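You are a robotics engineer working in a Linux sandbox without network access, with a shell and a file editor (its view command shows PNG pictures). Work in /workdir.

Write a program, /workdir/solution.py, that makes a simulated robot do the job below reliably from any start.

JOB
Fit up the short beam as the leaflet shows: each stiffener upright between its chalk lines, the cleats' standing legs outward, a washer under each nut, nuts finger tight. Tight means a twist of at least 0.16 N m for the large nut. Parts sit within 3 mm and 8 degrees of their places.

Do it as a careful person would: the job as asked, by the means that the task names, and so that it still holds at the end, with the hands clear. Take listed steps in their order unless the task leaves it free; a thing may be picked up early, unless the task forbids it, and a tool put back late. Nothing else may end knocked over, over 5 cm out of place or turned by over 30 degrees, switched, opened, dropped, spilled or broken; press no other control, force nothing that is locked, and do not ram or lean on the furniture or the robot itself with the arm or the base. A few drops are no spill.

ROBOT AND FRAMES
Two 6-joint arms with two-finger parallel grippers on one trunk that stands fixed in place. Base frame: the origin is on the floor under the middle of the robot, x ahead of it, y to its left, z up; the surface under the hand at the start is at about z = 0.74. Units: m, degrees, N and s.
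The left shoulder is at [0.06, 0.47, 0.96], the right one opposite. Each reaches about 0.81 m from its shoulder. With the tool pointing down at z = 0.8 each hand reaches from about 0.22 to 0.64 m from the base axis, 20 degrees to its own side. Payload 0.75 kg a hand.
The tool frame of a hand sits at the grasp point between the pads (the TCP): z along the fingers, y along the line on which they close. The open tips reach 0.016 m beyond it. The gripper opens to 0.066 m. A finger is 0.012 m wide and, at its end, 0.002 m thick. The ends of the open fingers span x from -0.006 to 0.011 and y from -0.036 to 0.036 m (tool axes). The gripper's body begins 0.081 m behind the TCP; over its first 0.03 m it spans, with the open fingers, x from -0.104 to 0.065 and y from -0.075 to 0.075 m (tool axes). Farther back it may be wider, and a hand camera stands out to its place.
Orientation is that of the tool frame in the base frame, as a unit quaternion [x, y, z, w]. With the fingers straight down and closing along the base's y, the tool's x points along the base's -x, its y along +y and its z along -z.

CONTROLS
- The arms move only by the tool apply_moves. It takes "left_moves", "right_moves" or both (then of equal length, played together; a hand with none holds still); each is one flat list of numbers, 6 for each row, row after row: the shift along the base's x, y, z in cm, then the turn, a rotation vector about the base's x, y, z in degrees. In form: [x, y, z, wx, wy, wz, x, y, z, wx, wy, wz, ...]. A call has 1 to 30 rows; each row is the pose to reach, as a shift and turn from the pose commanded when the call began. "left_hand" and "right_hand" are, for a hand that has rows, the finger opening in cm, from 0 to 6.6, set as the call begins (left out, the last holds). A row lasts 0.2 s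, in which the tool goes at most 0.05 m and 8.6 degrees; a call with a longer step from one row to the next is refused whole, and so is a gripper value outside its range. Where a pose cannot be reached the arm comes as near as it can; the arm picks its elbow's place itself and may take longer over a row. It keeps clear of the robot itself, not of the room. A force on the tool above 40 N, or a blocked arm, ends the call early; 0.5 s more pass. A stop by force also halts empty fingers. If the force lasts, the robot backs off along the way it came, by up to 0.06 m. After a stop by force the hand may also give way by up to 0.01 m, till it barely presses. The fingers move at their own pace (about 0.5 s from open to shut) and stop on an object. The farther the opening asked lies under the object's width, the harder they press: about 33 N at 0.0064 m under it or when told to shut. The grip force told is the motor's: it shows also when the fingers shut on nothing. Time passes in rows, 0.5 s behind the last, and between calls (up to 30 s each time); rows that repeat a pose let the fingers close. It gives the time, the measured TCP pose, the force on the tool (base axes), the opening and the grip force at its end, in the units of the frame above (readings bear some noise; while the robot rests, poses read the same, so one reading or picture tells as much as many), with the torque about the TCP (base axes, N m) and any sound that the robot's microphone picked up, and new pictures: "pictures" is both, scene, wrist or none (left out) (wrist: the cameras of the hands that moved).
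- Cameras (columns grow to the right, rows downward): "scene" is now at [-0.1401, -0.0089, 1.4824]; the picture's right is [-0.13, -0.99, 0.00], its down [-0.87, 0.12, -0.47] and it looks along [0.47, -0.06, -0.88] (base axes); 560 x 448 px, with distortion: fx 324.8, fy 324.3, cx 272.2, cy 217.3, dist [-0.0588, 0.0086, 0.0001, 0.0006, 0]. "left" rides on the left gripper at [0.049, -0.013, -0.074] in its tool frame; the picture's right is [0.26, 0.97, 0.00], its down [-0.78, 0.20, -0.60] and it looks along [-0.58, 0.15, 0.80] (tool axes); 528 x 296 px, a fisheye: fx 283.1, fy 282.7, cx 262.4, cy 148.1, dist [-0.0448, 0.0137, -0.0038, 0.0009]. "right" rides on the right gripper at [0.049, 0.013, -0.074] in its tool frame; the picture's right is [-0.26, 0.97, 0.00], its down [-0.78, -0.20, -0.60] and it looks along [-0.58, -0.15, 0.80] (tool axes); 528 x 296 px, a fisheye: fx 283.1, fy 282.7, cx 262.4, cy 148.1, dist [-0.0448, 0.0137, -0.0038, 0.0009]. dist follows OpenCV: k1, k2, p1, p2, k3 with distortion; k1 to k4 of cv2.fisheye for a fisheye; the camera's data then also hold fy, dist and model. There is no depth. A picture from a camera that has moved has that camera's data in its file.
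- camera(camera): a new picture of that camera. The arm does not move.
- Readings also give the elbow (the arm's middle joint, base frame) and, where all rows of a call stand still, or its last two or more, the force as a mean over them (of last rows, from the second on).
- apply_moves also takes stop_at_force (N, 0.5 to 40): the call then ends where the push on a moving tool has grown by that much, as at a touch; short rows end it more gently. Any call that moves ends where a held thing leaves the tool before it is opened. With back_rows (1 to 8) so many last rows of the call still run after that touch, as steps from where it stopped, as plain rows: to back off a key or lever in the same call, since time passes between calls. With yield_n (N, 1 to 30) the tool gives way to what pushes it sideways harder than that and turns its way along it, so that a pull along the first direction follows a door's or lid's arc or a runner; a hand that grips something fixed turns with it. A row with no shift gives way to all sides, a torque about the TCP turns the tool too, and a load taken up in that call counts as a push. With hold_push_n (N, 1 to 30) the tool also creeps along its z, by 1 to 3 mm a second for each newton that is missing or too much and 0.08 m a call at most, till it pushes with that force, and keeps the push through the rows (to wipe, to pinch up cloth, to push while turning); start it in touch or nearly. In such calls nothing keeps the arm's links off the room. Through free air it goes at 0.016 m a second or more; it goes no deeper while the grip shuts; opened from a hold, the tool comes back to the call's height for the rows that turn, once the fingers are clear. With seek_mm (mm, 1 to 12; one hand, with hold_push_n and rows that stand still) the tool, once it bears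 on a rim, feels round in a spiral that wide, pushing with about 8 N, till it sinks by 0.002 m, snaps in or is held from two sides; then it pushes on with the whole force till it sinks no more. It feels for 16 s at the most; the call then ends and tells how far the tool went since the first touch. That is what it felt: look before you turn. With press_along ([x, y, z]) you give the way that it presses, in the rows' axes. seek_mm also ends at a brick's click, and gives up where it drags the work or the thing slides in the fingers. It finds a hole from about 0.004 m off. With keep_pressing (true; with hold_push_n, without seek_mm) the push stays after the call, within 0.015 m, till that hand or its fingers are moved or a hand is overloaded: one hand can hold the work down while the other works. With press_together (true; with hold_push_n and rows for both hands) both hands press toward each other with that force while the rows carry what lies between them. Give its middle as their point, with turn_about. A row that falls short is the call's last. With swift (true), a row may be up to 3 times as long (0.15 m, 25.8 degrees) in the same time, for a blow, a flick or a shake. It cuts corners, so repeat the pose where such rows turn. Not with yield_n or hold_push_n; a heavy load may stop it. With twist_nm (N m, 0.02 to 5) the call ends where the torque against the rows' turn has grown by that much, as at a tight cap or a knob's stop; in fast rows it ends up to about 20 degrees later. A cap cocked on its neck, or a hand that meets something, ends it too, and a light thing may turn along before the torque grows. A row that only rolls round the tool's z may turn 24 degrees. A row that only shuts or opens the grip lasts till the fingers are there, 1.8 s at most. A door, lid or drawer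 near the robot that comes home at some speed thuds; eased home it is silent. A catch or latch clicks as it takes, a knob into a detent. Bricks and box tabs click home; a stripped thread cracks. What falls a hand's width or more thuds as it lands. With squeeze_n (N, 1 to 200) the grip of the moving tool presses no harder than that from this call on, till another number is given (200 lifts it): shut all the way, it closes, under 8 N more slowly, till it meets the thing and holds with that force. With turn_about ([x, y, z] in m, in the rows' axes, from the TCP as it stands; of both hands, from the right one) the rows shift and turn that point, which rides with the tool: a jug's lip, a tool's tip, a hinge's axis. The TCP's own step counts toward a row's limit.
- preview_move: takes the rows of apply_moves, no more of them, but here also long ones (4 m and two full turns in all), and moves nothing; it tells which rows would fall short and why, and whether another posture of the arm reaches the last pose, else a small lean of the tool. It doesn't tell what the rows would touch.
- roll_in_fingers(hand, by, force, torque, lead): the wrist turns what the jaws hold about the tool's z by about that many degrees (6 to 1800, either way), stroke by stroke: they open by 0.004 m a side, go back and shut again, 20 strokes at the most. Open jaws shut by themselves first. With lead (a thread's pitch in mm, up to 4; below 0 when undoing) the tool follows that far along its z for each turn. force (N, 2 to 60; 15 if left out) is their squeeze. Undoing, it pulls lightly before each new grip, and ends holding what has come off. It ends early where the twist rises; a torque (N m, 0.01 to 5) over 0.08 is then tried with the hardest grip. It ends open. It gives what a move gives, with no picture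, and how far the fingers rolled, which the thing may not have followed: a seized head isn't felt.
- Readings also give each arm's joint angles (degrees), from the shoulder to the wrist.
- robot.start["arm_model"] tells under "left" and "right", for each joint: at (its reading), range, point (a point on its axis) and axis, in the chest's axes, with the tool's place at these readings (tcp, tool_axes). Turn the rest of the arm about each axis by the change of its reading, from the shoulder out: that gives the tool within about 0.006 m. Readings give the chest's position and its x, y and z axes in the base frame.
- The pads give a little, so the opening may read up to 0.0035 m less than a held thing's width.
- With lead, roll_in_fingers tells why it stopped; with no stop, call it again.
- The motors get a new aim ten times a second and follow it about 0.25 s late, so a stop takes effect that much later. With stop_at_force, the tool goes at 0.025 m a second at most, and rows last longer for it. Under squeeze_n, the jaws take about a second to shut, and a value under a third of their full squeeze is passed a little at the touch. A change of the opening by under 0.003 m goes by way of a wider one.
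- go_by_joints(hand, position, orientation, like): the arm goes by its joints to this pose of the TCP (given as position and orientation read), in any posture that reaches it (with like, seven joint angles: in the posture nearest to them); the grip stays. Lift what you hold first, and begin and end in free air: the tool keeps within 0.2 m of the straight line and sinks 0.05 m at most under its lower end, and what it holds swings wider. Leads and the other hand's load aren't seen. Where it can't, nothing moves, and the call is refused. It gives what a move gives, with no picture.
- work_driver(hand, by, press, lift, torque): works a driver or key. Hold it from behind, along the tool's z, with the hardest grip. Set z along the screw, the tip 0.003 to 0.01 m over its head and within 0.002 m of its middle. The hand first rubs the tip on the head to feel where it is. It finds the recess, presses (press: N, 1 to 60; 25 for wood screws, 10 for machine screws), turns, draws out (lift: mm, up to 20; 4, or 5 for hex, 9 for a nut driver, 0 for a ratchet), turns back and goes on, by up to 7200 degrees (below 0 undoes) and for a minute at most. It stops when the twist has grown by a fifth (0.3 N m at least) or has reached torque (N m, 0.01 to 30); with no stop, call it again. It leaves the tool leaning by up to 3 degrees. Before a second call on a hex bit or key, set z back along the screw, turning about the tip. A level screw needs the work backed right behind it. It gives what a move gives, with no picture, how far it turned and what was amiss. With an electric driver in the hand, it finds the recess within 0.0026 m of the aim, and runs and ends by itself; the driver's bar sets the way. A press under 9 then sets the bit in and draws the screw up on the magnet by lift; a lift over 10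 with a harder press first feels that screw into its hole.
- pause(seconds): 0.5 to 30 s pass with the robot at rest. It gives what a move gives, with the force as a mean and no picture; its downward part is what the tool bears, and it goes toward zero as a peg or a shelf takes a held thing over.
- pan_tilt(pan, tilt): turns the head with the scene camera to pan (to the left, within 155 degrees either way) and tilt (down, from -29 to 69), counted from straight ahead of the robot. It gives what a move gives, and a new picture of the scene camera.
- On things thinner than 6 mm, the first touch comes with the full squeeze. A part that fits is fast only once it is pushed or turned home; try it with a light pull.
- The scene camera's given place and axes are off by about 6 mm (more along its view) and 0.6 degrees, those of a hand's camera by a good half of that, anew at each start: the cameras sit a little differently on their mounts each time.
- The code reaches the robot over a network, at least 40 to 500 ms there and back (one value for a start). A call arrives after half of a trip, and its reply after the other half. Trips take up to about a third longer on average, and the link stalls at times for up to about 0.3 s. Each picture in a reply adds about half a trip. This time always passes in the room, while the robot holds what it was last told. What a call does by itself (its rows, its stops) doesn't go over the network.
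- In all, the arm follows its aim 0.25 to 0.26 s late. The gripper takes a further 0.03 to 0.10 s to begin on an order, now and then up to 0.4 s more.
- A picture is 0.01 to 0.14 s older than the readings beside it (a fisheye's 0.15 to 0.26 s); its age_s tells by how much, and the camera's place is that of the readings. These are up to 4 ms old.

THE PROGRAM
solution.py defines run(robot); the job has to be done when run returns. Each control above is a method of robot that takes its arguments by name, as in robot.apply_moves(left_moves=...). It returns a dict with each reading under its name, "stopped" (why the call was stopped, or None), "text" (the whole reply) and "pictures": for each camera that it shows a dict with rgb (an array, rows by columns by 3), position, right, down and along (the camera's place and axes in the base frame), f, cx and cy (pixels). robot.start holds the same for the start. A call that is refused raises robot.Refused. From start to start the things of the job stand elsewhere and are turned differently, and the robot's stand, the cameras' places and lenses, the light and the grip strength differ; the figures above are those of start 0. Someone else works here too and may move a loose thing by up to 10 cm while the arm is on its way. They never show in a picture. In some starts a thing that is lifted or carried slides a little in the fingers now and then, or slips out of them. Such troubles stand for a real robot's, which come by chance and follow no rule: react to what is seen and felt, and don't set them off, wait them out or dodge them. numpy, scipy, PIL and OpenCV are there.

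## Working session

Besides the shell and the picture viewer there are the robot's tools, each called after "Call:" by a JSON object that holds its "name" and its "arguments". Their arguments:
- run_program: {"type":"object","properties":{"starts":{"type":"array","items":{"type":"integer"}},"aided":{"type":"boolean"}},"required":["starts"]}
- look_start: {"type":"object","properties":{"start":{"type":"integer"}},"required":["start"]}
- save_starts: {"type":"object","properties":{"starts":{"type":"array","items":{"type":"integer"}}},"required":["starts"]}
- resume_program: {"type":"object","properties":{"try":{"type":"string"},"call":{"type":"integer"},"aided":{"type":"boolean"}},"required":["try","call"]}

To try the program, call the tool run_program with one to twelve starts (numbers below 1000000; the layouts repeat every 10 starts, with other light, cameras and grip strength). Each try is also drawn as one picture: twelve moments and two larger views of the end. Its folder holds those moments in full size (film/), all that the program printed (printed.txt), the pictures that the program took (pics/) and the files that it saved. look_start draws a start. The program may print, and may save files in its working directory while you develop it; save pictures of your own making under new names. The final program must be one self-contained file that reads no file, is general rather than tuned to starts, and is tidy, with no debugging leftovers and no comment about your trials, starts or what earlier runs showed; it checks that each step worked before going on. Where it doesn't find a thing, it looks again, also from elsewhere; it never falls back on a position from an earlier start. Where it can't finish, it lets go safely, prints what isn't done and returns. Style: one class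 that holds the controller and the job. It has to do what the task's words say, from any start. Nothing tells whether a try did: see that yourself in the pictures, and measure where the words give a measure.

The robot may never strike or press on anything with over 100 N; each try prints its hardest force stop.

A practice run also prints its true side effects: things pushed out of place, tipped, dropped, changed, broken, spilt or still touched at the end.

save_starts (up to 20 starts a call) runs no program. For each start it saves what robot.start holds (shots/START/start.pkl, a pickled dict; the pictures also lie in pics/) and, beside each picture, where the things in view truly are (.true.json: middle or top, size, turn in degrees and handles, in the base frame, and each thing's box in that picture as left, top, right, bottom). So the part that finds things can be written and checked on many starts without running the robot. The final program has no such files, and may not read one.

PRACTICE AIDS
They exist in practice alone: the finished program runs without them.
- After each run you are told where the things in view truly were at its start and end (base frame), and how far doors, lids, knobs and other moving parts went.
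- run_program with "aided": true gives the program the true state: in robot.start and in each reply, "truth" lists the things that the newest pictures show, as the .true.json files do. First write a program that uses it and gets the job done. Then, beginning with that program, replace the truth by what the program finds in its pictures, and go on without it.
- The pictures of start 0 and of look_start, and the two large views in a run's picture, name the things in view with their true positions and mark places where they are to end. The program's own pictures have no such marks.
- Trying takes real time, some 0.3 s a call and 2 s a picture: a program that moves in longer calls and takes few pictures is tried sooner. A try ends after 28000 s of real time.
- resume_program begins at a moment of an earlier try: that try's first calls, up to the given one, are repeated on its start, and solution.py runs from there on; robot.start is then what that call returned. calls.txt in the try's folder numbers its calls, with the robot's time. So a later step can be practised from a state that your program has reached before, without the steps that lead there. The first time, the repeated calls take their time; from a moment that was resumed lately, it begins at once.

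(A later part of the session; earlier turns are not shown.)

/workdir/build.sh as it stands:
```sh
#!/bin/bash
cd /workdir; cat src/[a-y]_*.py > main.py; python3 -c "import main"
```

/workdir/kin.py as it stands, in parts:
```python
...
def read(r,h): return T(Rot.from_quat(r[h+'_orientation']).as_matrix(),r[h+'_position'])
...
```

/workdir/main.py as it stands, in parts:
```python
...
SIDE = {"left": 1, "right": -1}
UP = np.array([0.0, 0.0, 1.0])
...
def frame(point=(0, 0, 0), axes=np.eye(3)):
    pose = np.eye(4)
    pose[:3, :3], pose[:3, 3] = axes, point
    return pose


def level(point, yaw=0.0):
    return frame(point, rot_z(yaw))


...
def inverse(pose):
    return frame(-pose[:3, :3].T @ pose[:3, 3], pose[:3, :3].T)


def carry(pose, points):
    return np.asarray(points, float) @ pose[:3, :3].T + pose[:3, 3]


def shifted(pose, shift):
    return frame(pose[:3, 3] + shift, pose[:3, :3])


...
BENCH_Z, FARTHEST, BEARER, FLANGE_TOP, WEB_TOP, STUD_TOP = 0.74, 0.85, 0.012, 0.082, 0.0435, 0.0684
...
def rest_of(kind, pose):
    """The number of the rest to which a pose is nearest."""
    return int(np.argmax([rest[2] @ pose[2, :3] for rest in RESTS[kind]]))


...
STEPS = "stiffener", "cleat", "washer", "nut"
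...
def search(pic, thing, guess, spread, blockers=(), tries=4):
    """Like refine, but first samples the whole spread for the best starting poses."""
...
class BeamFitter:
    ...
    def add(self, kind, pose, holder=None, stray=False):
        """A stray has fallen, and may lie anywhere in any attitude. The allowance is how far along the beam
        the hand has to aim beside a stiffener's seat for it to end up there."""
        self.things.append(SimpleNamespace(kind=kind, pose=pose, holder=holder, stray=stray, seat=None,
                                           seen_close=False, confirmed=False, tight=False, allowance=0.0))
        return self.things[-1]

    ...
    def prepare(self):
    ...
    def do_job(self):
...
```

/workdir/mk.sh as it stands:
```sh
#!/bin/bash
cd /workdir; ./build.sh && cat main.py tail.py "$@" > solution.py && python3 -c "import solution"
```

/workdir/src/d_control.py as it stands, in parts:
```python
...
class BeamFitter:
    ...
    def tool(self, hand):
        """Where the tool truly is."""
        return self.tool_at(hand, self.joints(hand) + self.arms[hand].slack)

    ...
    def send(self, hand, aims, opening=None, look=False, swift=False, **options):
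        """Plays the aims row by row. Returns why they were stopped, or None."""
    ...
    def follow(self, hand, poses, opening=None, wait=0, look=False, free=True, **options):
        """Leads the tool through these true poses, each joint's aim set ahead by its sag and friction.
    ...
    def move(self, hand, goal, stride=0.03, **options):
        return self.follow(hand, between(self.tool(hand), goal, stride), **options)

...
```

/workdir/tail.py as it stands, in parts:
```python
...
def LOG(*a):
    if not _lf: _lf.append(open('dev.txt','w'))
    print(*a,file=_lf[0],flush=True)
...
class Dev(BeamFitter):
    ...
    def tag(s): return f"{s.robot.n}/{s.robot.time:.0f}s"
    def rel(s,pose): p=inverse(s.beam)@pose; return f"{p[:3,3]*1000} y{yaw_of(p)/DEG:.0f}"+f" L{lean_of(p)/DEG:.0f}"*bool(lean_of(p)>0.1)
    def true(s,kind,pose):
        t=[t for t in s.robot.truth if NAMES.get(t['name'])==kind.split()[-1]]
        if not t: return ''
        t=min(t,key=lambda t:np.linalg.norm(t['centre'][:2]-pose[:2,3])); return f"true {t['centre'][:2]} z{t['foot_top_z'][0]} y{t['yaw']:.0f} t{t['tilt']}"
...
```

```bash
cd /workdir && cat > x5.py <<'E'

def startno():
    import re
    return int(re.search(r'start(\d+)',os.getcwd()).group(1))
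class Near(Dev):
    drops=[]; rescuing=False; carrying=False
    def stand_up(s,part):
        LOG(s.tag(),'STANDUP',part.kind,rest_of(part.kind,part.pose),s.rel(part.pose),s.true(part.kind,part.pose)); s.rescuing=True
        try: return super().stand_up(part)
        finally: s.rescuing=False
    def insert(s,hand,seat,put,grip):
        arm=s.arms[hand]
        if s.drops and s.drops.pop(0):
            t=s.tool(hand); up=shifted(t,0.05*UP); s.move(hand,up,0.02)
            goal=shifted(up,(-s.rng.uniform(0.022,0.03),0,-0.012)); s.move(hand,goal,0.02,free=False)
            LOG(s.tag(),'DROP',s.rel(s.tool(hand)@arm.hold))
            s.follow(hand,[shifted(goal,(-0.004*k,0,0.012*k)) for k in (1,2,3,4)],opening=0.03,free=False); s.send(hand,[arm.aim]*3,0.0)
            raise RuntimeError('injected drop')
        return super().insert(hand,seat,put,grip)
    def undone(s,kind): return super().undone(kind) if kind=='stiffener' else 0
def run(robot):
    s=Near(robot); k=startno(); s.rng=np.random.default_rng(k)
    if 700<=k<800: s.drops=[1] if k%20<10 else [0,1]
    try: s.do_job()
    except SystemExit: pass
    except Exception: LOG(traceback.format_exc()); raise
    finally: LOG(s.tag(),'END',{k:s.undone(k) for k in STEPS},f"cpu {time.process_time():.0f}")
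E
./mk.sh x5.py; cat mc_a.txt mc_b.txt; sed -n 130,315p src/d_control.py
```

```text
   5 1 [249. 302.] y-91 shove[ 0. 60.] l t-15 h8 shove[ 0. 60.] l t-15 h-45 shove[ 0. 60.] l t-15 h-35 shove[52.4 29.3] l t-30 h-6 TAKE
   5 1 [232. 332.] y86 shove[ 0. 60.] l t-15 h-21 shove[ 0. 60.] l t-15 h-42 shove[33.5 49.8] l t-30 h-2 TAKE-nomeet
   5 1 [244. 325.] y86 shove[ 0. 60.] l t-15 h-50 shove[ 0. 60.] l t-15 h-42 shove[33.9 49.5] l t-30 h-34 TAKE
   5 1 [240. 270.] y92 shove[ 0. 60.] l t-15 h3 shove[ 0. 60.] l t-15 h-21 shove[ 0. 60.] l t-15 h-42 shove[28.3 52.9] l t-30 h-27 TAKE
   5 1 [237. 297.] y90 shove[ 0. 60.] l t-15 h6 shove[ 0. 60.] l t-15 h-47 shove[ 0. 60.] l t-15 h-38 shove[51.7 30.4] l t-30 h22 TAKE
   5 1 [246. 307.] y-96 shove[ 0. 60.] l t-15 h-52 shove[ 0. 60.] l t-15 h-44 shove[ 0. 60.] l t-15 h-34 shove[54.7 24.7] l t-30 h-3 TAKE
   5 1 [473. 262.] y126 TAKE-nomeet
5 1 10 / 12 20s
   5 -1 [ 229. -382.] y-84 shove[  0. -60.] r t-15 h14 shove[  0. -60.] r t-15 h32 shove[  6.7 -59.6] r t-15 h-12 shove[ 35.6 -48.3] r t-30 h29 TAKE
   5 -1 [ 243. -404.] y97 shove[  0. -60.] r t-15 h7 shove[  0. -60.] r t-15 h25 shove[  0. -60.] r t-15 h10 shove[ 55.1 -23.7] r t-30 h-28 TAKE
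   5 -1 [ 226. -389.] y75 shove[ 0. 60.] r t-15 h2 shove[15.3 58. ] r t-30 h-36 shove[ 7.6 29. ] r t-15 h-24 shove[21.1 21.3] r t-30 h-14 TAKE
   5 -1 [ 222. -413.] y-101 shove[  0. -60.] r t-15 h-21 shove[  0. -60.] r t-15 h-5 shove[  0. -60.] r t-15 h-22 shove[ 45.  -39.6] r t-30 h16 TAKE
0.689 0.249 -43 (0.032, array([-43.9,  40.9]), np.float64(8.0), 'h-111 t0', array([35.2, -5.1, 46.1])) 1s
0.689 0.249 0 (0.032, array([-52.,  30.]), np.float64(8.4), 'h71 t0', array([ 35.9, -15.1,  46.1])) 1s
0.689 0.249 45 drag 5.5
0.689 0.249 90 drag 5.0
0.689 0.249 135 drag 6.2
0.689 0.249 180 drag 6.3
0.689 0.249 225 drag 5.0
0.689 0.249 270 (0.0, array([ 0., 60.]), np.float64(4.4), 'h-52 t34', array([65.5, -0. , 55. ])) 4s
0.72 0.25 -43 (0.032, array([-43.9,  40.9]), np.float64(11.7), 'h-112 t0', array([ 35.1, -41. ,  46.1])) 2s
0.72 0.25 0 (0.032, array([-52., -30.]), np.float64(14.1), 'h77 t0', array([30.1, 70. , 46.1])) 2s
0.72 0.25 45 drag 6.6
0.72 0.25 90 drag 6.0
0.72 0.25 135 drag 7.4
0.72 0.25 180 drag 7.5
0.72 0.25 225 drag 6.0
0.72 0.25 270 (0.032, array([ 0., 30.]), np.float64(6.1), 'h-142 t0', array([ 40. , -44.4,  46.1])) 3s
0.74 0.3 -43 (0.032, array([-17.5,  57.4]), np.float64(12.7), 'h-108 t0', array([ 35.9, -47.8,  46.1])) 2s
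0.74 0.3 0 (0.0, array([ 0., 30.]), np.float64(14.6), 'h-18 t52', array([ 25.8, -62. ,  55. ])) 2s
0.74 0.3 45 drag 7.3
0.74 0.3 90 drag 6.2
0.74 0.3 135 drag 7.3
0.74 0.3 180 drag 8.5
0.74 0.3 225 drag 6.2
0.74 0.3 270 drag 6.6
0.76 0.4 -43 (0.032, array([-8.8, 28.7]), np.float64(12.0), 'h-100 t0', array([ 51.3, -56. ,  43.9])) 3s
0.76 0.4 0 (0.032, array([-52., -30.]), np.float64(14.7), 'h89 t0', array([34.1, 68.7, 43.9])) 2s
0.76 0.4 45 drag 8.2
0.76 0.4 90 drag 6.4
0.76 0.4 135 drag 6.9
0.76 0.4 180 (0.032, array([-60.,   0.]), np.float64(6.7), 'h84 t0', array([39. , -1.5, 48.5])) 2s
0.76 0.4 225 drag 6.4
0.76 0.4 270 drag 6.4
0.72 0.42 -43 drag 6.6
0.72 0.42 0 (0.032, array([-60.,   0.]), np.float64(7.5), 'h-94 t0', array([37.3,  0.9, 46.1])) 2s
0.72 0.42 45 drag 5.9
0.72 0.42 90 drag 4.9
0.72 0.42 135 drag 3.8
0.72 0.42 180 drag 6.6
0.72 0.42 225 drag 4.8
0.72 0.42 270 drag 5.0
    def hand_picture(self, hand):
        """The hand's newest picture with its true pose, the fingers masked out."""
        if hand not in self.reply.get("pictures", {}):
            self.reply = {**self.reply, **self.robot.camera(camera=hand)}
        pic = picture(self.reply["pictures"][hand])
        pic.pose = self.tool(hand) @ self.mount(hand)
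        for body in finger_shape(round(self.reply[hand + "_grip_width"], 3))[1]:
            cover(pic, carry(inverse(self.mount(hand)), body))
        return pic

    def learn_arm(self, hand):
        """Looks at the beam and the fingers from several postures."""
        side, seen = SIDE[hand], 0
        for x, y, z, heading, tilt, opening in VIEWS:
            goal = pointing(self.beam[:3, 3] + (x, side * y, z), side * heading * DEG, tilt * DEG)
            self.move(hand, from_polar(hand, to_polar(hand, goal), 0.58), opening=opening, look=True)
            self.sight_fingers(hand, self.hand_picture(hand))
            seen += bool(self.sight_beam(hand, self.hand_picture(hand)))
        return seen >= 3

    # ------------------------------------------------------------ motion

    def joints(self, hand):
        return read_joints(self.reply, hand)

    def tool(self, hand):
        """Where the tool truly is."""
        return self.tool_at(hand, self.joints(hand) + self.arms[hand].slack)

    def motor_angles(self, hand, tool):
        arm = self.arms[hand]
        return solve_joints(hand, shifted(tool, -arm.base)) - arm.offsets - arm.slack

    def resting_aim(self, hand, q):
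        """The aim at which the arm rests at these angles; after a stop the robot sets about the same."""
        return forward(hand, q - rest_band(hand, q, self.arms[hand].load).mean(0))

    def send(self, hand, aims, opening=None, look=False, swift=False, **options):
        """Plays the aims row by row. Returns why they were stopped, or None."""
        arm, rows, last = self.arms[hand], [], self.arms[hand].aim
        pace, options = (3, {**options, "swift": True}) if swift else (1, options)
        for aim in aims:
            rows += between(last, aim, 0.048 * pace, 8.3 * DEG * pace)
            last = aim
        while rows:
            count = next((i for i, row in enumerate(rows[:30]) if np.linalg.norm(gap(arm.aim, row)[3:]) > 2.7), 30)
            part, rows = rows[:count], rows[count:]
            call = {hand + "_moves": [float(value) for row in part
                                      for value in gap(arm.aim, row) * np.repeat([100, 1 / DEG], 3)], **options}
            if opening is not None:
                call[hand + "_hand"], arm.opening, opening = round(100 * opening, 2), opening, None
            if look and not rows:
                call["pictures"] = "wrist"
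            self.reply = self.robot.apply_moves(**call)
            arm.aim = part[-1]
            stop = self.reply["stopped"] or next((key for key in self.reply if "out of reach" in key), None)
            if stop:
                arm.aim, arm.aim_known = self.resting_aim(hand, self.joints(hand)), False
                return stop
        return None

    def overloaded(self, hand, q):
        """Whether the shoulder can only hold or lower its load here, but not raise it."""
        arm = self.arms[hand]
        return arm.load > 0 and shoulder_torque(hand, q, arm.load) > arm.strength

    def track_for(self, hand, poses):
        """Motor angles from here through the poses. An overloaded shoulder stays, and the tool leans instead."""
        track = [self.joints(hand)]
        for pose in poses:
            q = self.motor_angles(hand, pose)
            if q[1] < track[-1][1] and self.overloaded(hand, track[-1]):
                q = with_shoulder_at(hand, q, track[-1][1], self.arms[hand].hold[:3, 3])
            track.append(q)
        return np.array(track)

    def follow(self, hand, poses, opening=None, wait=0, look=False, free=True, **options):
        """Leads the tool through these true poses, each joint's aim set ahead by its sag and friction.
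        In free air it learns from where the arm ends up, and a stop is a fault; otherwise the stop is returned."""
        arm, start, track = self.arms[hand], self.joints(hand), self.track_for(hand, poses)
        low, high = rest_band(hand, start, arm.load) + arm.trim
        place = np.clip((start - solve_joints(hand, arm.aim) - low) / (high - low), 0.15, 0.85)
        aims, turned = [arm.aim] * wait, start.copy()
        for previous, q in zip(track, track[1:]):
            going = np.abs(q - turned) > (0.03 if free else 0.12) * DEG
            new_place = np.where(going, q < turned, place)
            if np.abs(new_place - place)[1:3].max() > 0.4:
                low, high = rest_band(hand, previous, arm.load) + arm.trim
                aims.append(forward(hand, previous - low - new_place * (high - low)))
            place, turned = new_place, np.where(going, q, turned)
            low, high = rest_band(hand, q, arm.load) + arm.trim
            aims.append(forward(hand, q - low - place * (high - low)))
        stretched = track[-1][2] < -62 * DEG
        stop = self.send(hand, aims + aims[-1:] * (free * (1 + 5 * stretched) + look), opening, look, **options)
        if stop and "blocked" in stop and (torque := shoulder_torque(hand, self.joints(hand), arm.load)) > 9:
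            arm.strength = min(arm.strength, torque - 0.2)
        if free and stop:
            raise RuntimeError(f"the {hand} arm's move ended early: {stop}")
        if free:
            miss = gap(forward(hand, track[-1]), forward(hand, self.joints(hand)))[:3]
            lever = jacobian(hand, track[-1])[:3, :3]
            share = np.linalg.solve(lever.T @ lever + 0.006 * np.eye(3), lever.T @ miss)
            for joint in np.flatnonzero(np.isin(place[:3], (0, 1)) & (np.linalg.norm(miss) < 0.008)):
                arm.trim[int(place[joint]), joint] += 0.35 * share[joint]
            arm.trim += np.outer([-0.5, 0.5], np.maximum(arm.trim[0] - arm.trim[1] - 0.6 * (high - low), 0))
        return stop

    def move(self, hand, goal, stride=0.03, **options):
        return self.follow(hand, between(self.tool(hand), goal, stride), **options)

    def settle(self, hand, goal, within=0.0007, tries=4):
        """Creeps onto a pose in free air."""
        for _ in range(tries):
            miss = gap(*(forward(hand, q) for q in self.track_for(hand, [goal])))
            if np.linalg.norm(miss[:3] * (1, 1, 0.5)) < within and np.linalg.norm(miss[3:]) < 0.7 * DEG:
                return
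            self.follow(hand, [goal])

    def relax(self, hand, opening):
        """Lets the arm bear only itself and press on nothing, then opens the fingers."""
        arm = self.arms[hand]
        arm.load = 0.0
        self.send(hand, [self.resting_aim(hand, self.joints(hand))])
        self.send(hand, [arm.aim], opening)

    def jump(self, hand, goal):
        """Goes to a pose by the joints, after which the arm's aim is known exactly."""
        arm, aim = self.arms[hand], self.resting_aim(hand, self.motor_angles(hand, goal))
        self.reply = self.robot.go_by_joints(hand=hand, position=aim[:3, 3].tolist(),
                                             orientation=Rotation.from_matrix(aim[:3, :3]).as_quat().tolist(),
                                             like=list(self.reply[hand + "_joint angles"]))
        arm.aim_known = not self.reply["stopped"]
        arm.aim = aim if arm.aim_known else self.resting_aim(hand, self.joints(hand))

    def bulk(self, hand):
        """The shapes that go with the hand, and their poses in the tool frame."""
        arm = self.arms[hand]
        if arm.part:
            return [(hand_shape(hand, arm.grip.width), np.eye(4)), (SHAPES[arm.part.kind], arm.hold)]
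        return [(hand_shape(hand, round(arm.opening, 3)), np.eye(4))]

    def aloft(self, hand, tool):
        """The pose raised, if need be, till the hand and its load are above all that lies on the bench."""
        lowest = min(carry(tool @ pose, thing.points)[:, 2].min() for thing, pose in self.bulk(hand))
        return shifted(tool, max(self.beam[2, 3] + SAFE_HEIGHT - lowest, 0) * UP)

    def travel(self, hand, goal, **options):
        """Rises, swings round the shoulder clear of the leaflet, and comes down on the goal."""
        arm, start = self.arms[hand], self.tool(hand)
        first, last = (to_polar(hand, self.aloft(hand, pose)) for pose in (start, goal))
        way = last - first
        count = int(max(np.linalg.norm(way[:3] * (1, max(first[0], last[0]), 1)) / 0.035,
                        np.hypot(way[1] + way[3], way[4]) / (7.5 * DEG))) + 2
        tall = [PLATFORM] + [body for thing in self.things if thing.kind == "leaflet"
                             for body in placed(SHAPES["leaflet"], thing.pose)]
        swings = []
        for pull, lift in ((0, 0), (0.04, 0), (0, 0.04), (0.08, 0.03), (0.14, 0.06)):
            swing = [from_polar(hand, first + way * share + np.sin(np.pi * share) * np.array([-pull, 0, lift, 0, 0, 0]))
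                     for share in np.linspace(0, 1, count + 1)]
            swing = [from_polar(hand, to_polar(hand, self.aloft(hand, pose))) for pose in swing]
            room = min(clearance(thing, tool @ pose, tall) for tool in swing[1:-1] for thing, pose in self.bulk(hand))
            swings.append((room, swing))
            if room > 0.01:
                break
        swing = max(swings, key=lambda option: option[0])[1]
        poses = between(start, swing[0], 0.03)
        if not arm.aim_known:
            self.follow(hand, poses, free=False)
            self.jump(hand, self.tool(hand))
            poses = []
        self.follow(hand, poses + swing + between(swing[-1], goal, 0.03), **options)

    def hop(self, hand, goal, **options):
        """Takes a load low and straight to a goal that is near and freely reached, else travels there."""
        start, solids = self.tool(hand), self.solids()
        raised = shifted(start, 0.025 * UP)
        poses = between(raised, goal, 0.015)
        free = (self.strain(hand, tool) < 1 and clearance(thing, tool @ pose, solids) > 0.006
                for tool in poses for thing, pose in self.bulk(hand))
        if apart(start, goal) < 0.12 and all(free):
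            return self.follow(hand, between(start, raised, 0.01) + poses, **options)
        return self.travel(hand, goal, **options)

    def park(self, hand):
        if np.linalg.norm(self.tool(hand)[:3, 3] - PARKED[hand][:3, 3]) > 0.03:
            self.travel(hand, PARKED[hand])
```

Call:
{"name": "run_program", "arguments": {"starts": [1015,705,710,700], "aided": true}}

```text
start 1015: the program ran to its end; ended at 142 s after 55 calls; force stops 0; side effects: none; picture: runs/040_start1015/film.png
truly, at the start (base frame, m): stiffener plate middle [0.3, 0.295, 0.762], turned -90.0 degrees; end cleat middle [0.568, 0.253, 0.765], turned -166.0 degrees; stiffener plate middle [0.3, -0.395, 0.762], turned -90.0 degrees; end cleat middle [0.415, -0.321, 0.765], turned 19.0 degrees; thick washer middle [0.27, 0.136, 0.758], turned -90.0 degrees; thick washer middle [0.27, 0.082, 0.758], turned -90.0 degrees; thick washer middle [0.27, 0.028, 0.758], turned -90.0 degrees; thick washer middle [0.27, -0.026, 0.758], turned -90.0 degrees; large nut middle [0.324, -0.02, 0.746], turned 15.0 degrees; large nut middle [0.345, -0.222, 0.746], turned 42.0 degrees; large nut middle [0.219, -0.161, 0.746], turned 24.0 degrees; large nut middle [0.224, -0.222, 0.746], turned 33.0 degrees; beam leaflet middle [0.663, -0.114, 0.873], turned -92.0 degrees
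truly, at the end (base frame, m): stiffener plate middle [0.445, -0.005, 0.814], turned 0.0 degrees; end cleat middle [0.568, 0.253, 0.765], turned -166.0 degrees; stiffener plate middle [0.445, -0.095, 0.814], turned -180.0 degrees; end cleat middle [0.415, -0.321, 0.765], turned 19.0 degrees; thick washer middle [0.27, 0.136, 0.758], turned -90.0 degrees; thick washer middle [0.27, 0.082, 0.758], turned -90.0 degrees; thick washer middle [0.27, 0.028, 0.758], turned -90.0 degrees; thick washer middle [0.27, -0.026, 0.758], turned -90.0 degrees; large nut middle [0.324, -0.02, 0.746], turned 15.0 degrees; large nut middle [0.345, -0.222, 0.746], turned 42.0 degrees; large nut middle [0.219, -0.161, 0.746], turned 24.0 degrees; large nut middle [0.224, -0.222, 0.746], turned 33.0 degrees
The beam is fitted up.

start 705: the program ran to its end; ended at 360 s after 90 calls; force stops 0; side effects: none; picture: runs/040_start705/film.png
truly, at the start (base frame, m): stiffener plate middle [0.3, 0.295, 0.762], turned -90.0 degrees; end cleat middle [0.568, 0.253, 0.765], turned -166.0 degrees; stiffener plate middle [0.3, -0.395, 0.762], turned -90.0 degrees; end cleat middle [0.415, -0.321, 0.765], turned 19.0 degrees; thick washer middle [0.27, 0.136, 0.758], turned -90.0 degrees; thick washer middle [0.27, 0.082, 0.758], turned -90.0 degrees; thick washer middle [0.27, 0.028, 0.758], turned -90.0 degrees; thick washer middle [0.27, -0.026, 0.758], turned -90.0 degrees; large nut middle [0.324, -0.02, 0.746], turned 15.0 degrees; large nut middle [0.345, -0.222, 0.746], turned 42.0 degrees; large nut middle [0.219, -0.161, 0.746], turned 24.0 degrees; large nut middle [0.224, -0.222, 0.746], turned 33.0 degrees
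truly, at the end (base frame, m): stiffener plate middle [0.444, -0.004, 0.814], turned 0.0 degrees; end cleat middle [0.568, 0.253, 0.765], turned -166.0 degrees; stiffener plate middle [0.445, -0.094, 0.814], turned 180.0 degrees; end cleat middle [0.415, -0.321, 0.765], turned 19.0 degrees; thick washer middle [0.27, 0.136, 0.758], turned -90.0 degrees; thick washer middle [0.27, 0.082, 0.758], turned -90.0 degrees; thick washer middle [0.27, 0.028, 0.758], turned -90.0 degrees; thick washer middle [0.27, -0.026, 0.758], turned -90.0 degrees; large nut middle [0.324, -0.02, 0.746], turned 15.0 degrees; large nut middle [0.345, -0.222, 0.746], turned 42.0 degrees; large nut middle [0.219, -0.161, 0.746], turned 24.0 degrees; large nut middle [0.224, -0.222, 0.746], turned 33.0 degrees
Trouble: injected drop
The beam is fitted up.

start 710: the program ran to its end; ended at 381 s after 84 calls; force stops 0; side effects: none; picture: runs/040_start710/film.png
truly, at the start (base frame, m): stiffener plate middle [0.3, 0.295, 0.762], turned -90.0 degrees; end cleat middle [0.418, 0.22, 0.765], turned -128.0 degrees; stiffener plate middle [0.3, -0.395, 0.762], turned -90.0 degrees; end cleat middle [0.492, -0.298, 0.765], turned 25.0 degrees; thick washer middle [0.27, 0.136, 0.758], turned -90.0 degrees; thick washer middle [0.27, 0.082, 0.758], turned -90.0 degrees; thick washer middle [0.27, 0.028, 0.758], turned -90.0 degrees; thick washer middle [0.27, -0.026, 0.758], turned -90.0 degrees; large nut middle [0.35, -0.04, 0.746], turned -119.0 degrees; large nut middle [0.26, -0.122, 0.746], turned -15.0 degrees; large nut middle [0.374, -0.26, 0.746], turned 1.0 degrees; large nut middle [0.236, -0.258, 0.746], turned 17.0 degrees; beam leaflet middle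 [0.674, 0.011, 0.873], turned -76.0 degrees
truly, at the end (base frame, m): stiffener plate middle [0.445, -0.005, 0.814], turned 0.0 degrees; end cleat middle [0.418, 0.22, 0.765], turned -128.0 degrees; stiffener plate middle [0.446, -0.094, 0.814], turned 0.0 degrees; end cleat middle [0.492, -0.298, 0.765], turned 25.0 degrees; thick washer middle [0.27, 0.136, 0.758], turned -90.0 degrees; thick washer middle [0.27, 0.082, 0.758], turned -90.0 degrees; thick washer middle [0.27, 0.028, 0.758], turned -90.0 degrees; thick washer middle [0.27, -0.026, 0.758], turned -90.0 degrees; large nut middle [0.35, -0.04, 0.746], turned -119.0 degrees; large nut middle [0.26, -0.122, 0.746], turned -15.0 degrees; large nut middle [0.374, -0.26, 0.746], turned 1.0 degrees; large nut middle [0.236, -0.258, 0.746], turned 17.0 degrees
Trouble: injected drop
The beam is fitted up.

start 700: the program ran to its end; ended at 187 s after 73 calls; force stops 0; side effects: none; picture: runs/040_start700/film.png
truly, at the start (base frame, m): stiffener plate middle [0.3, 0.295, 0.762], turned -90.0 degrees; end cleat middle [0.418, 0.22, 0.765], turned -128.0 degrees; stiffener plate middle [0.3, -0.395, 0.762], turned -90.0 degrees; end cleat middle [0.492, -0.298, 0.765], turned 25.0 degrees; thick washer middle [0.27, 0.136, 0.758], turned -90.0 degrees; thick washer middle [0.27, 0.082, 0.758], turned -90.0 degrees; thick washer middle [0.27, 0.028, 0.758], turned -90.0 degrees; thick washer middle [0.27, -0.026, 0.758], turned -90.0 degrees; large nut middle [0.35, -0.04, 0.746], turned -119.0 degrees; large nut middle [0.26, -0.122, 0.746], turned -15.0 degrees; large nut middle [0.374, -0.26, 0.746], turned 1.0 degrees; large nut middle [0.236, -0.258, 0.746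], turned 17.0 degrees; beam leaflet middle [0.674, 0.011, 0.873], turned -76.0 degrees
truly, at the end (base frame, m): stiffener plate middle [0.444, -0.006, 0.814], turned 1.0 degrees; end cleat middle [0.418, 0.22, 0.765], turned -128.0 degrees; stiffener plate middle [0.444, -0.095, 0.814], turned -180.0 degrees; end cleat middle [0.492, -0.298, 0.765], turned 25.0 degrees; thick washer middle [0.27, 0.136, 0.758], turned -90.0 degrees; thick washer middle [0.27, 0.082, 0.758], turned -90.0 degrees; thick washer middle [0.27, 0.028, 0.758], turned -90.0 degrees; thick washer middle [0.27, -0.026, 0.758], turned -90.0 degrees; large nut middle [0.35, -0.04, 0.746], turned -119.0 degrees; large nut middle [0.26, -0.122, 0.746], turned -15.0 degrees; large nut middle [0.374, -0.26, 0.746], turned 1.0 degrees; large nut middle [0.236, -0.258, 0.746], turned 17.0 degrees
Trouble: injected drop
The beam is fitted up.
```

```bash
cd /workdir && cp clean_v2.py solution.py; for k in 705 710 700; do echo == $k; grep -v "  contact\| see \| held" runs/040_start$k/dev.txt | cut -c1-200; done; cat mc_a.txt
```

```text
== 705
5/5s survey le[ 642 -116] ra[254  57] wa[254 138] wa[254  84] wa[254  30] wa[255 -24] ho[ 283 -392] st[ 283 -392] ho[286 294] st[286 294] nu[300 -18] nu[ 328 -220] cl[ 399 -323] cl[552 250]
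10/33s arm left True [436.5 -50.3 751.7] [-1.2 -0.  -0.2  2.3  1.4  1.7] [ 0.6 -0.1 -7.5] [-0.2 -0.   0. ]
16/56s arm right True [440.3 -47.6 752.5] [-1.1 -0.6  0.1  4.3  1.  -1.5] [-1.7 -0.8 -8.8] [-0.1  0.  -0. ]
17/60s PLAN stiffener [-144.7  343.7   -9. ] y-89 -> 0 seat left c1.5 t25 h-89>-0 0s
22/71s  grasp w 0.0078 33.6 off [0.2 1.  0.2]
24/74s DROP [-167.8  343.6   27. ] y-91
PRINT Trouble: injected drop
29/82s notice stiffener [('stiffener', '[-129.6  365.3    3.1] y88 L90')]
31/92s notice stiffener []
31/92s  CONFIRM stiffener [-129.6  365.3    3.1] y88 L90 -> False [-129.6  365.3    3.1] y88 L90 true [0.278, 0.298] z0.74 y-92 t0 34s
33/125s survey le[ 654 -112] ra[265  60] wa[265 141] wa[265  87] wa[265  33] wa[266 -21] ho[ 295 -390] st[ 295 -390] ho[297 294] nu[311 -16] nu[ 340 -218] cl[ 411 -320] cl[563 254]
34/139s notice stiffener []
36/165s notice stiffener []
38/192s notice stiffener []
40/218s notice stiffener []
41/235s notice stiffener [('stiffener', '[-205.6  347.9   -7.8] y88 L90')]
43/247s  CONFIRM stiffener [-205.6  347.9   -7.8] y88 L90 -> True [-166.6  348.   -11.7] y88 true [0.278, 0.298] z0.74 y-92 t0 20s
43/247s PLAN stiffener [-166.6  348.   -11.7] y88 -> 0 seat left c0.7 t25 h-92>-0 0s
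49/277s  grasp w 0.0076 33.2 off [ 0.7 -0.2 -0.2]
65/304s  seated True [-0.1 45.5 44.1] y0 lean0.0 beam s0.93 q0.83 n240 true [0.444, -0.004] z0.795 y0 t0
65/304s PLAN stiffener [-144.6 -342.2   -9. ] y89 -> 1 seat right c1.0 t-0 h89>-0 0s
72/322s  grasp w 0.0078 33.5 off [ 1.3 -0.3  0.1]
87/348s  seated True [  0.  -44.1  43.4] y-0 lean0.0 beam s0.98 q0.90 n215 true [0.445, -0.094] z0.795 y180 t0
88/351s  seated True [  0.5 -43.6  42.9] y-0 lean0.0 beam s0.97 q0.85 n313 true [0.445, -0.094] z0.795 y180 t0
89/354s  seated True [ 0.2 45.9 43.3] y1 lean0.0 beam s0.98 q0.87 n339 true [0.444, -0.004] z0.795 y0 t0
PRINT The beam is fitted up.
90/360s END {'stiffener': 0, 'cleat': 0, 'washer': 0, 'nut': 0} cpu 156
== 710
5/5s survey le[668  16] ra[265  59] wa[264 140] wa[265  86] wa[265  32] wa[265 -22] ho[ 297 -391] st[ 297 -391] ho[294 299] st[294 299] nu[ 253 -117] nu[ 234 -252] nu[346 -36] nu[ 365 -251] cl[412 225
10/34s arm left True [443.2 -51.2 750.7] [ 0.8 -0.2  0.  -2.8  0.3 -0.1] [ 0.2 -1.5 -0.3] [-0.1  0.2  0. ]
16/57s arm right True [444.5 -51.4 751.6] [ 1.1  0.1 -0.2 -3.2 -0.1 -0.8] [ 1.1 -1.9  5.2] [-0.1  0.8 -0.1]
17/61s PLAN stiffener [-143.4  344.3   -9. ] y-89 -> 0 seat left c1.6 t25 h-89>0 0s
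22/72s  grasp w 0.0076 30.9 off [ 0.7 -1.3 -0.1]
35/97s  seated True [-0.1 44.6 43.9] y-0 lean0.0 beam s0.98 q0.86 n212 true [0.445, -0.005] z0.795 y0 t0
35/97s PLAN stiffener [-145.3 -345.9   -9. ] y89 -> 1 seat right c0.9 t0 h89>0 0s
41/115s  grasp w 0.0078 31.4 off [ 0.2 -0.3 -0.2]
43/118s DROP [-168.5 -344.6   28.5] y90
PRINT Trouble: injected drop
48/127s notice stiffener []
49/145s notice stiffener []
50/162s notice stiffener []
52/181s survey le[673   8] ra[271  53] wa[271 134] wa[271  80] wa[271  26] wa[271 -28] ho[ 301 -396] ho[300 291] nu[ 258 -123] nu[ 238 -258] nu[352 -42] nu[ 369 -258] cl[419 218] cl[ 496 -300]
53/197s notice stiffener [('stiffener', '[ -63.7 -126.6   43.7] y90')]
55/209s notice stiffener []
55/209s  CONFIRM stiffener [ -63.7 -126.6   43.7] y90 -> False [ -63.7 -126.6   43.7] y90 true [0.445, -0.005] z0.795 y0 t0 51s
57/246s notice stiffener []
59/271s notice stiffener []
60/293s notice stiffener []
61/314s notice stiffener [('stiffener', '[-170.  -344.1  -11.8] y90')]
63/325s  CONFIRM stiffener [-170.  -344.1  -11.8] y90 -> True [-168.  -344.7  -11.4] y90 true [0.276, -0.395] z0.74 y-90 t0 8s
63/325s PLAN stiffener [-168.  -344.7  -11.4] y90 -> 1 seat right c0.3 t10 h-90>0 0s
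67/342s  grasp w 0.0076 31.0 off [ 0.5  0.2 -0.2]
81/369s  seated True [  0.1 -44.1  44. ] y0 lean0.0 beam s0.97 q0.88 n174 true [0.446, -0.094] z0.795 y0 t0
82/373s  seated True [ 0.5 44.6 44. ] y0 lean0.0 beam s0.98 q0.90 n321 true [0.445, -0.005] z0.795 y0 t0
83/375s  seated True [ -0.1 -44.3  43.6] y0 lean0.0 beam s0.99 q0.90 n312 true [0.446, -0.094] z0.795 y0 t0
PRINT The beam is fitted up.
84/381s END {'stiffener': 0, 'cleat': 0, 'washer': 0, 'nut': 0} cpu 192
== 700
5/5s survey le[677  16] ra[275  57] wa[275 138] wa[275  84] wa[276  30] wa[276 -24] ho[305 300] st[305 300] ho[ 308 -387] st[ 308 -387] nu[ 266 -116] nu[ 244 -252] nu[ 382 -255] cl[423 226] cl[ 501 -2
10/34s arm left True [447.9 -48.4 751.3] [ 1.3 -0.2 -0.1 -2.8  0.4  0. ] [-3.7 -0.8  3.6] [0.1 0.1 0. ]
16/56s arm right True [445.4 -51.4 751.9] [ 1.   0.3 -0.4 -3.1  0.  -0.9] [-1.8  1.1 11.3] [ 0.   0.9 -0.1]
17/59s PLAN stiffener [-144.4  344.6   -9. ] y-89 -> 0 seat left c1.6 t25 h-89>0 0s
22/70s  grasp w 0.0079 28.5 off [-0.4 -0.2 -0. ]
24/73s DROP [-165.9  341.4   26.7] y-90
PRINT Trouble: injected drop
29/82s notice stiffener [('stiffener', '[-130.7  361.4    3.1] y90 L90')]
31/91s  CONFIRM stiffener [-130.7  361.4    3.1] y90 L90 -> True [-168.2  345.9  -12.2] y90 true [0.278, 0.296] z0.74 y-90 t0 9s
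31/91s PLAN stiffener [-168.2  345.9  -12.2] y90 -> 0 seat left c0.9 t25 h-90>0 0s
36/110s  grasp w 0.0076 27.7 off [-0.2 -0.4 -0.1]
50/134s  seated True [-0.1 44.4 44.1] y1 lean0.0 beam s0.92 q0.82 n205 true [0.444, -0.006] z0.795 y1 t0
50/134s PLAN stiffener [-145.2 -342.3   -9. ] y89 -> 1 seat right c0.9 t0 h89>0 0s
56/151s  grasp w 0.0077 27.9 off [ 0.2  0.2 -0.1]
70/176s  seated True [  0.1 -44.9  44.4] y0 lean0.0 beam s1.00 q0.93 n161 true [0.444, -0.095] z0.795 y-180 t0
71/179s  seated True [ -0.3 -44.9  42.8] y0 lean0.0 beam s0.99 q0.87 n302 true [0.444, -0.095] z0.795 y-180 t0
72/182s  seated True [ 0.2 44.6 43.1] y1 lean0.0 beam s0.99 q0.88 n284 true [0.444, -0.006] z0.795 y1 t0
PRINT The beam is fitted up.
73/187s END {'stiffener': 0, 'cleat': 0, 'washer': 0, 'nut': 0} cpu 31
   5 1 [249. 302.] y-91 shove[ 0. 60.] l t-15 h8 shove[ 0. 60.] l t-15 h-45 shove[ 0. 60.] l t-15 h-35 shove[52.4 29.3] l t-30 h-6 TAKE
   5 1 [232. 332.] y86 shove[ 0. 60.] l t-15 h-21 shove[ 0. 60.] l t-15 h-42 shove[33.5 49.8] l t-30 h-2 TAKE-nomeet
   5 1 [244. 325.] y86 shove[ 0. 60.] l t-15 h-50 shove[ 0. 60.] l t-15 h-42 shove[33.9 49.5] l t-30 h-34 TAKE
   5 1 [240. 270.] y92 shove[ 0. 60.] l t-15 h3 shove[ 0. 60.] l t-15 h-21 shove[ 0. 60.] l t-15 h-42 shove[28.3 52.9] l t-30 h-27 TAKE
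   5 1 [237. 297.] y90 shove[ 0. 60.] l t-15 h6 shove[ 0. 60.] l t-15 h-47 shove[ 0. 60.] l t-15 h-38 shove[51.7 30.4] l t-30 h22 TAKE
   5 1 [246. 307.] y-96 shove[ 0. 60.] l t-15 h-52 shove[ 0. 60.] l t-15 h-44 shove[ 0. 60.] l t-15 h-34 shove[54.7 24.7] l t-30 h-3 TAKE
   5 1 [473. 262.] y126 TAKE-nomeet
5 1 10 / 12 20s
   5 -1 [ 229. -382.] y-84 shove[  0. -60.] r t-15 h14 shove[  0. -60.] r t-15 h32 shove[  6.7 -59.6] r t-15 h-12 shove[ 35.6 -48.3] r t-30 h29 TAKE
   5 -1 [ 243. -404.] y97 shove[  0. -60.] r t-15 h7 shove[  0. -60.] r t-15 h25 shove[  0. -60.] r t-15 h10 shove[ 55.1 -23.7] r t-30 h-28 TAKE
   5 -1 [ 226. -389.] y75 shove[ 0. 60.] r t-15 h2 shove[15.3 58. ] r t-30 h-36 shove[ 7.6 29. ] r t-15 h-24 shove[21.1 21.3] r t-30 h-14 TAKE
   5 -1 [ 222. -413.] y-101 shove[  0. -60.] r t-15 h-21 shove[  0. -60.] r t-15 h-5 shove[  0. -60.] r t-15 h-22 shove[ 45.  -39.6] r t-30 h16 TAKE
   5 -1 [ 484. -312.] y107 shove[  0. -30.] r t-30 h-65 shove[30.  0.] r t0 h11 TAKE
   5 -1 [ 227. -430.] y-88 shove[  0. -60.] r t-15 h4 shove[  0. -60.] r t-15 h19 shove[  0. -30.] r t-15 h1 shove[  0. -30.] r t-15 h-8 shove[  0. -30.] r t-15 h13 shove[50.6 32.2] r t-30 h-55 TAKE
   5 -1 [ 227. -397.] y-100 shove[10.6 59.1] r t-30 h-29 shove[10.6 59.1] r t-15 h-11 shove[19.4 22.9] r t-30 h-17 TAKE
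5 -1 12 / 12 34s
```

```bash
cd /workdir && python3 - <<'E'
s=open('x5.py').read()
s=s.replace("""goal=shifted(up,(-s.rng.uniform(0.022,0.03),0,-0.012)); s.move(hand,goal,0.02,free=False)""",
"""foot=frame((up@arm.hold)[:3,3]); goal=foot@frame((0,0,0),Rotation.from_euler('y',-28,degrees=True).as_matrix())@inverse(foot)@up
            goal=shifted(goal,(-s.rng.uniform(0.022,0.03),0,-0.022)); s.move(hand,goal,0.02,free=False)""")
s=s.replace("""    def undone(""","""    def prepare(s):
        if startno()==1015:
            for h in SIDE: s.send(h,[s.arms[h].aim],0.066)
        super().prepare()
        if startno()==1015:
            s.add('holder',s.beam@level((-0.145,0.345,-BEARER),np.pi/2)); s.dropped=carry(s.beam,(-0.15,0.345,-BEARER))
    def undone(""")
open('x5.py','w').write(s)
E
./mk.sh x5.py
```

```text
(no output)
```

Call:
{"name": "resume_program", "arguments": {"try": "039_start1015", "call": 51, "aided": true}}

```text
start 1015: the program ran to its end; ended at 728 s after 135 calls; force stops 3, the hardest at 54 N; side effects: none; picture: runs/041_start1015/film.png
truly, at the start (base frame, m): stiffener plate middle [0.3, 0.295, 0.762], turned -90.0 degrees; end cleat middle [0.568, 0.253, 0.765], turned -166.0 degrees; stiffener plate middle [0.3, -0.395, 0.762], turned -90.0 degrees; end cleat middle [0.415, -0.321, 0.765], turned 19.0 degrees; thick washer middle [0.27, 0.136, 0.758], turned -90.0 degrees; thick washer middle [0.27, 0.082, 0.758], turned -90.0 degrees; thick washer middle [0.27, 0.028, 0.758], turned -90.0 degrees; thick washer middle [0.27, -0.026, 0.758], turned -90.0 degrees; large nut middle [0.324, -0.02, 0.746], turned 15.0 degrees; large nut middle [0.345, -0.222, 0.746], turned 42.0 degrees; large nut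 middle [0.219, -0.161, 0.746], turned 24.0 degrees; large nut middle [0.224, -0.222, 0.746], turned 33.0 degrees; beam leaflet middle [0.663, -0.114, 0.873], turned -92.0 degrees
truly, at the end (base frame, m): stiffener plate middle [0.445, -0.004, 0.814], turned 0.0 degrees; end cleat middle [0.568, 0.253, 0.765], turned -166.0 degrees; stiffener plate middle [0.446, -0.096, 0.814], turned -180.0 degrees; end cleat middle [0.415, -0.321, 0.765], turned 19.0 degrees; thick washer middle [0.27, 0.136, 0.758], turned -90.0 degrees; thick washer middle [0.27, 0.082, 0.758], turned -90.0 degrees; thick washer middle [0.27, 0.028, 0.758], turned -90.0 degrees; thick washer middle [0.27, -0.026, 0.758], turned -90.0 degrees; large nut middle [0.324, -0.02, 0.746], turned 15.0 degrees; large nut middle [0.345, -0.222, 0.746], turned 42.0 degrees; large nut middle [0.219, -0.161, 0.746], turned 24.0 degrees; large nut middle [0.224, -0.222, 0.746], turned 33.0 degrees
Trouble: the right arm's move ended early: stopped in row 21 (right hand): the held thing left the tool; the commanded pose is now the measured one
Trouble: the stiffener is not on its seat
The beam is fitted up.
```

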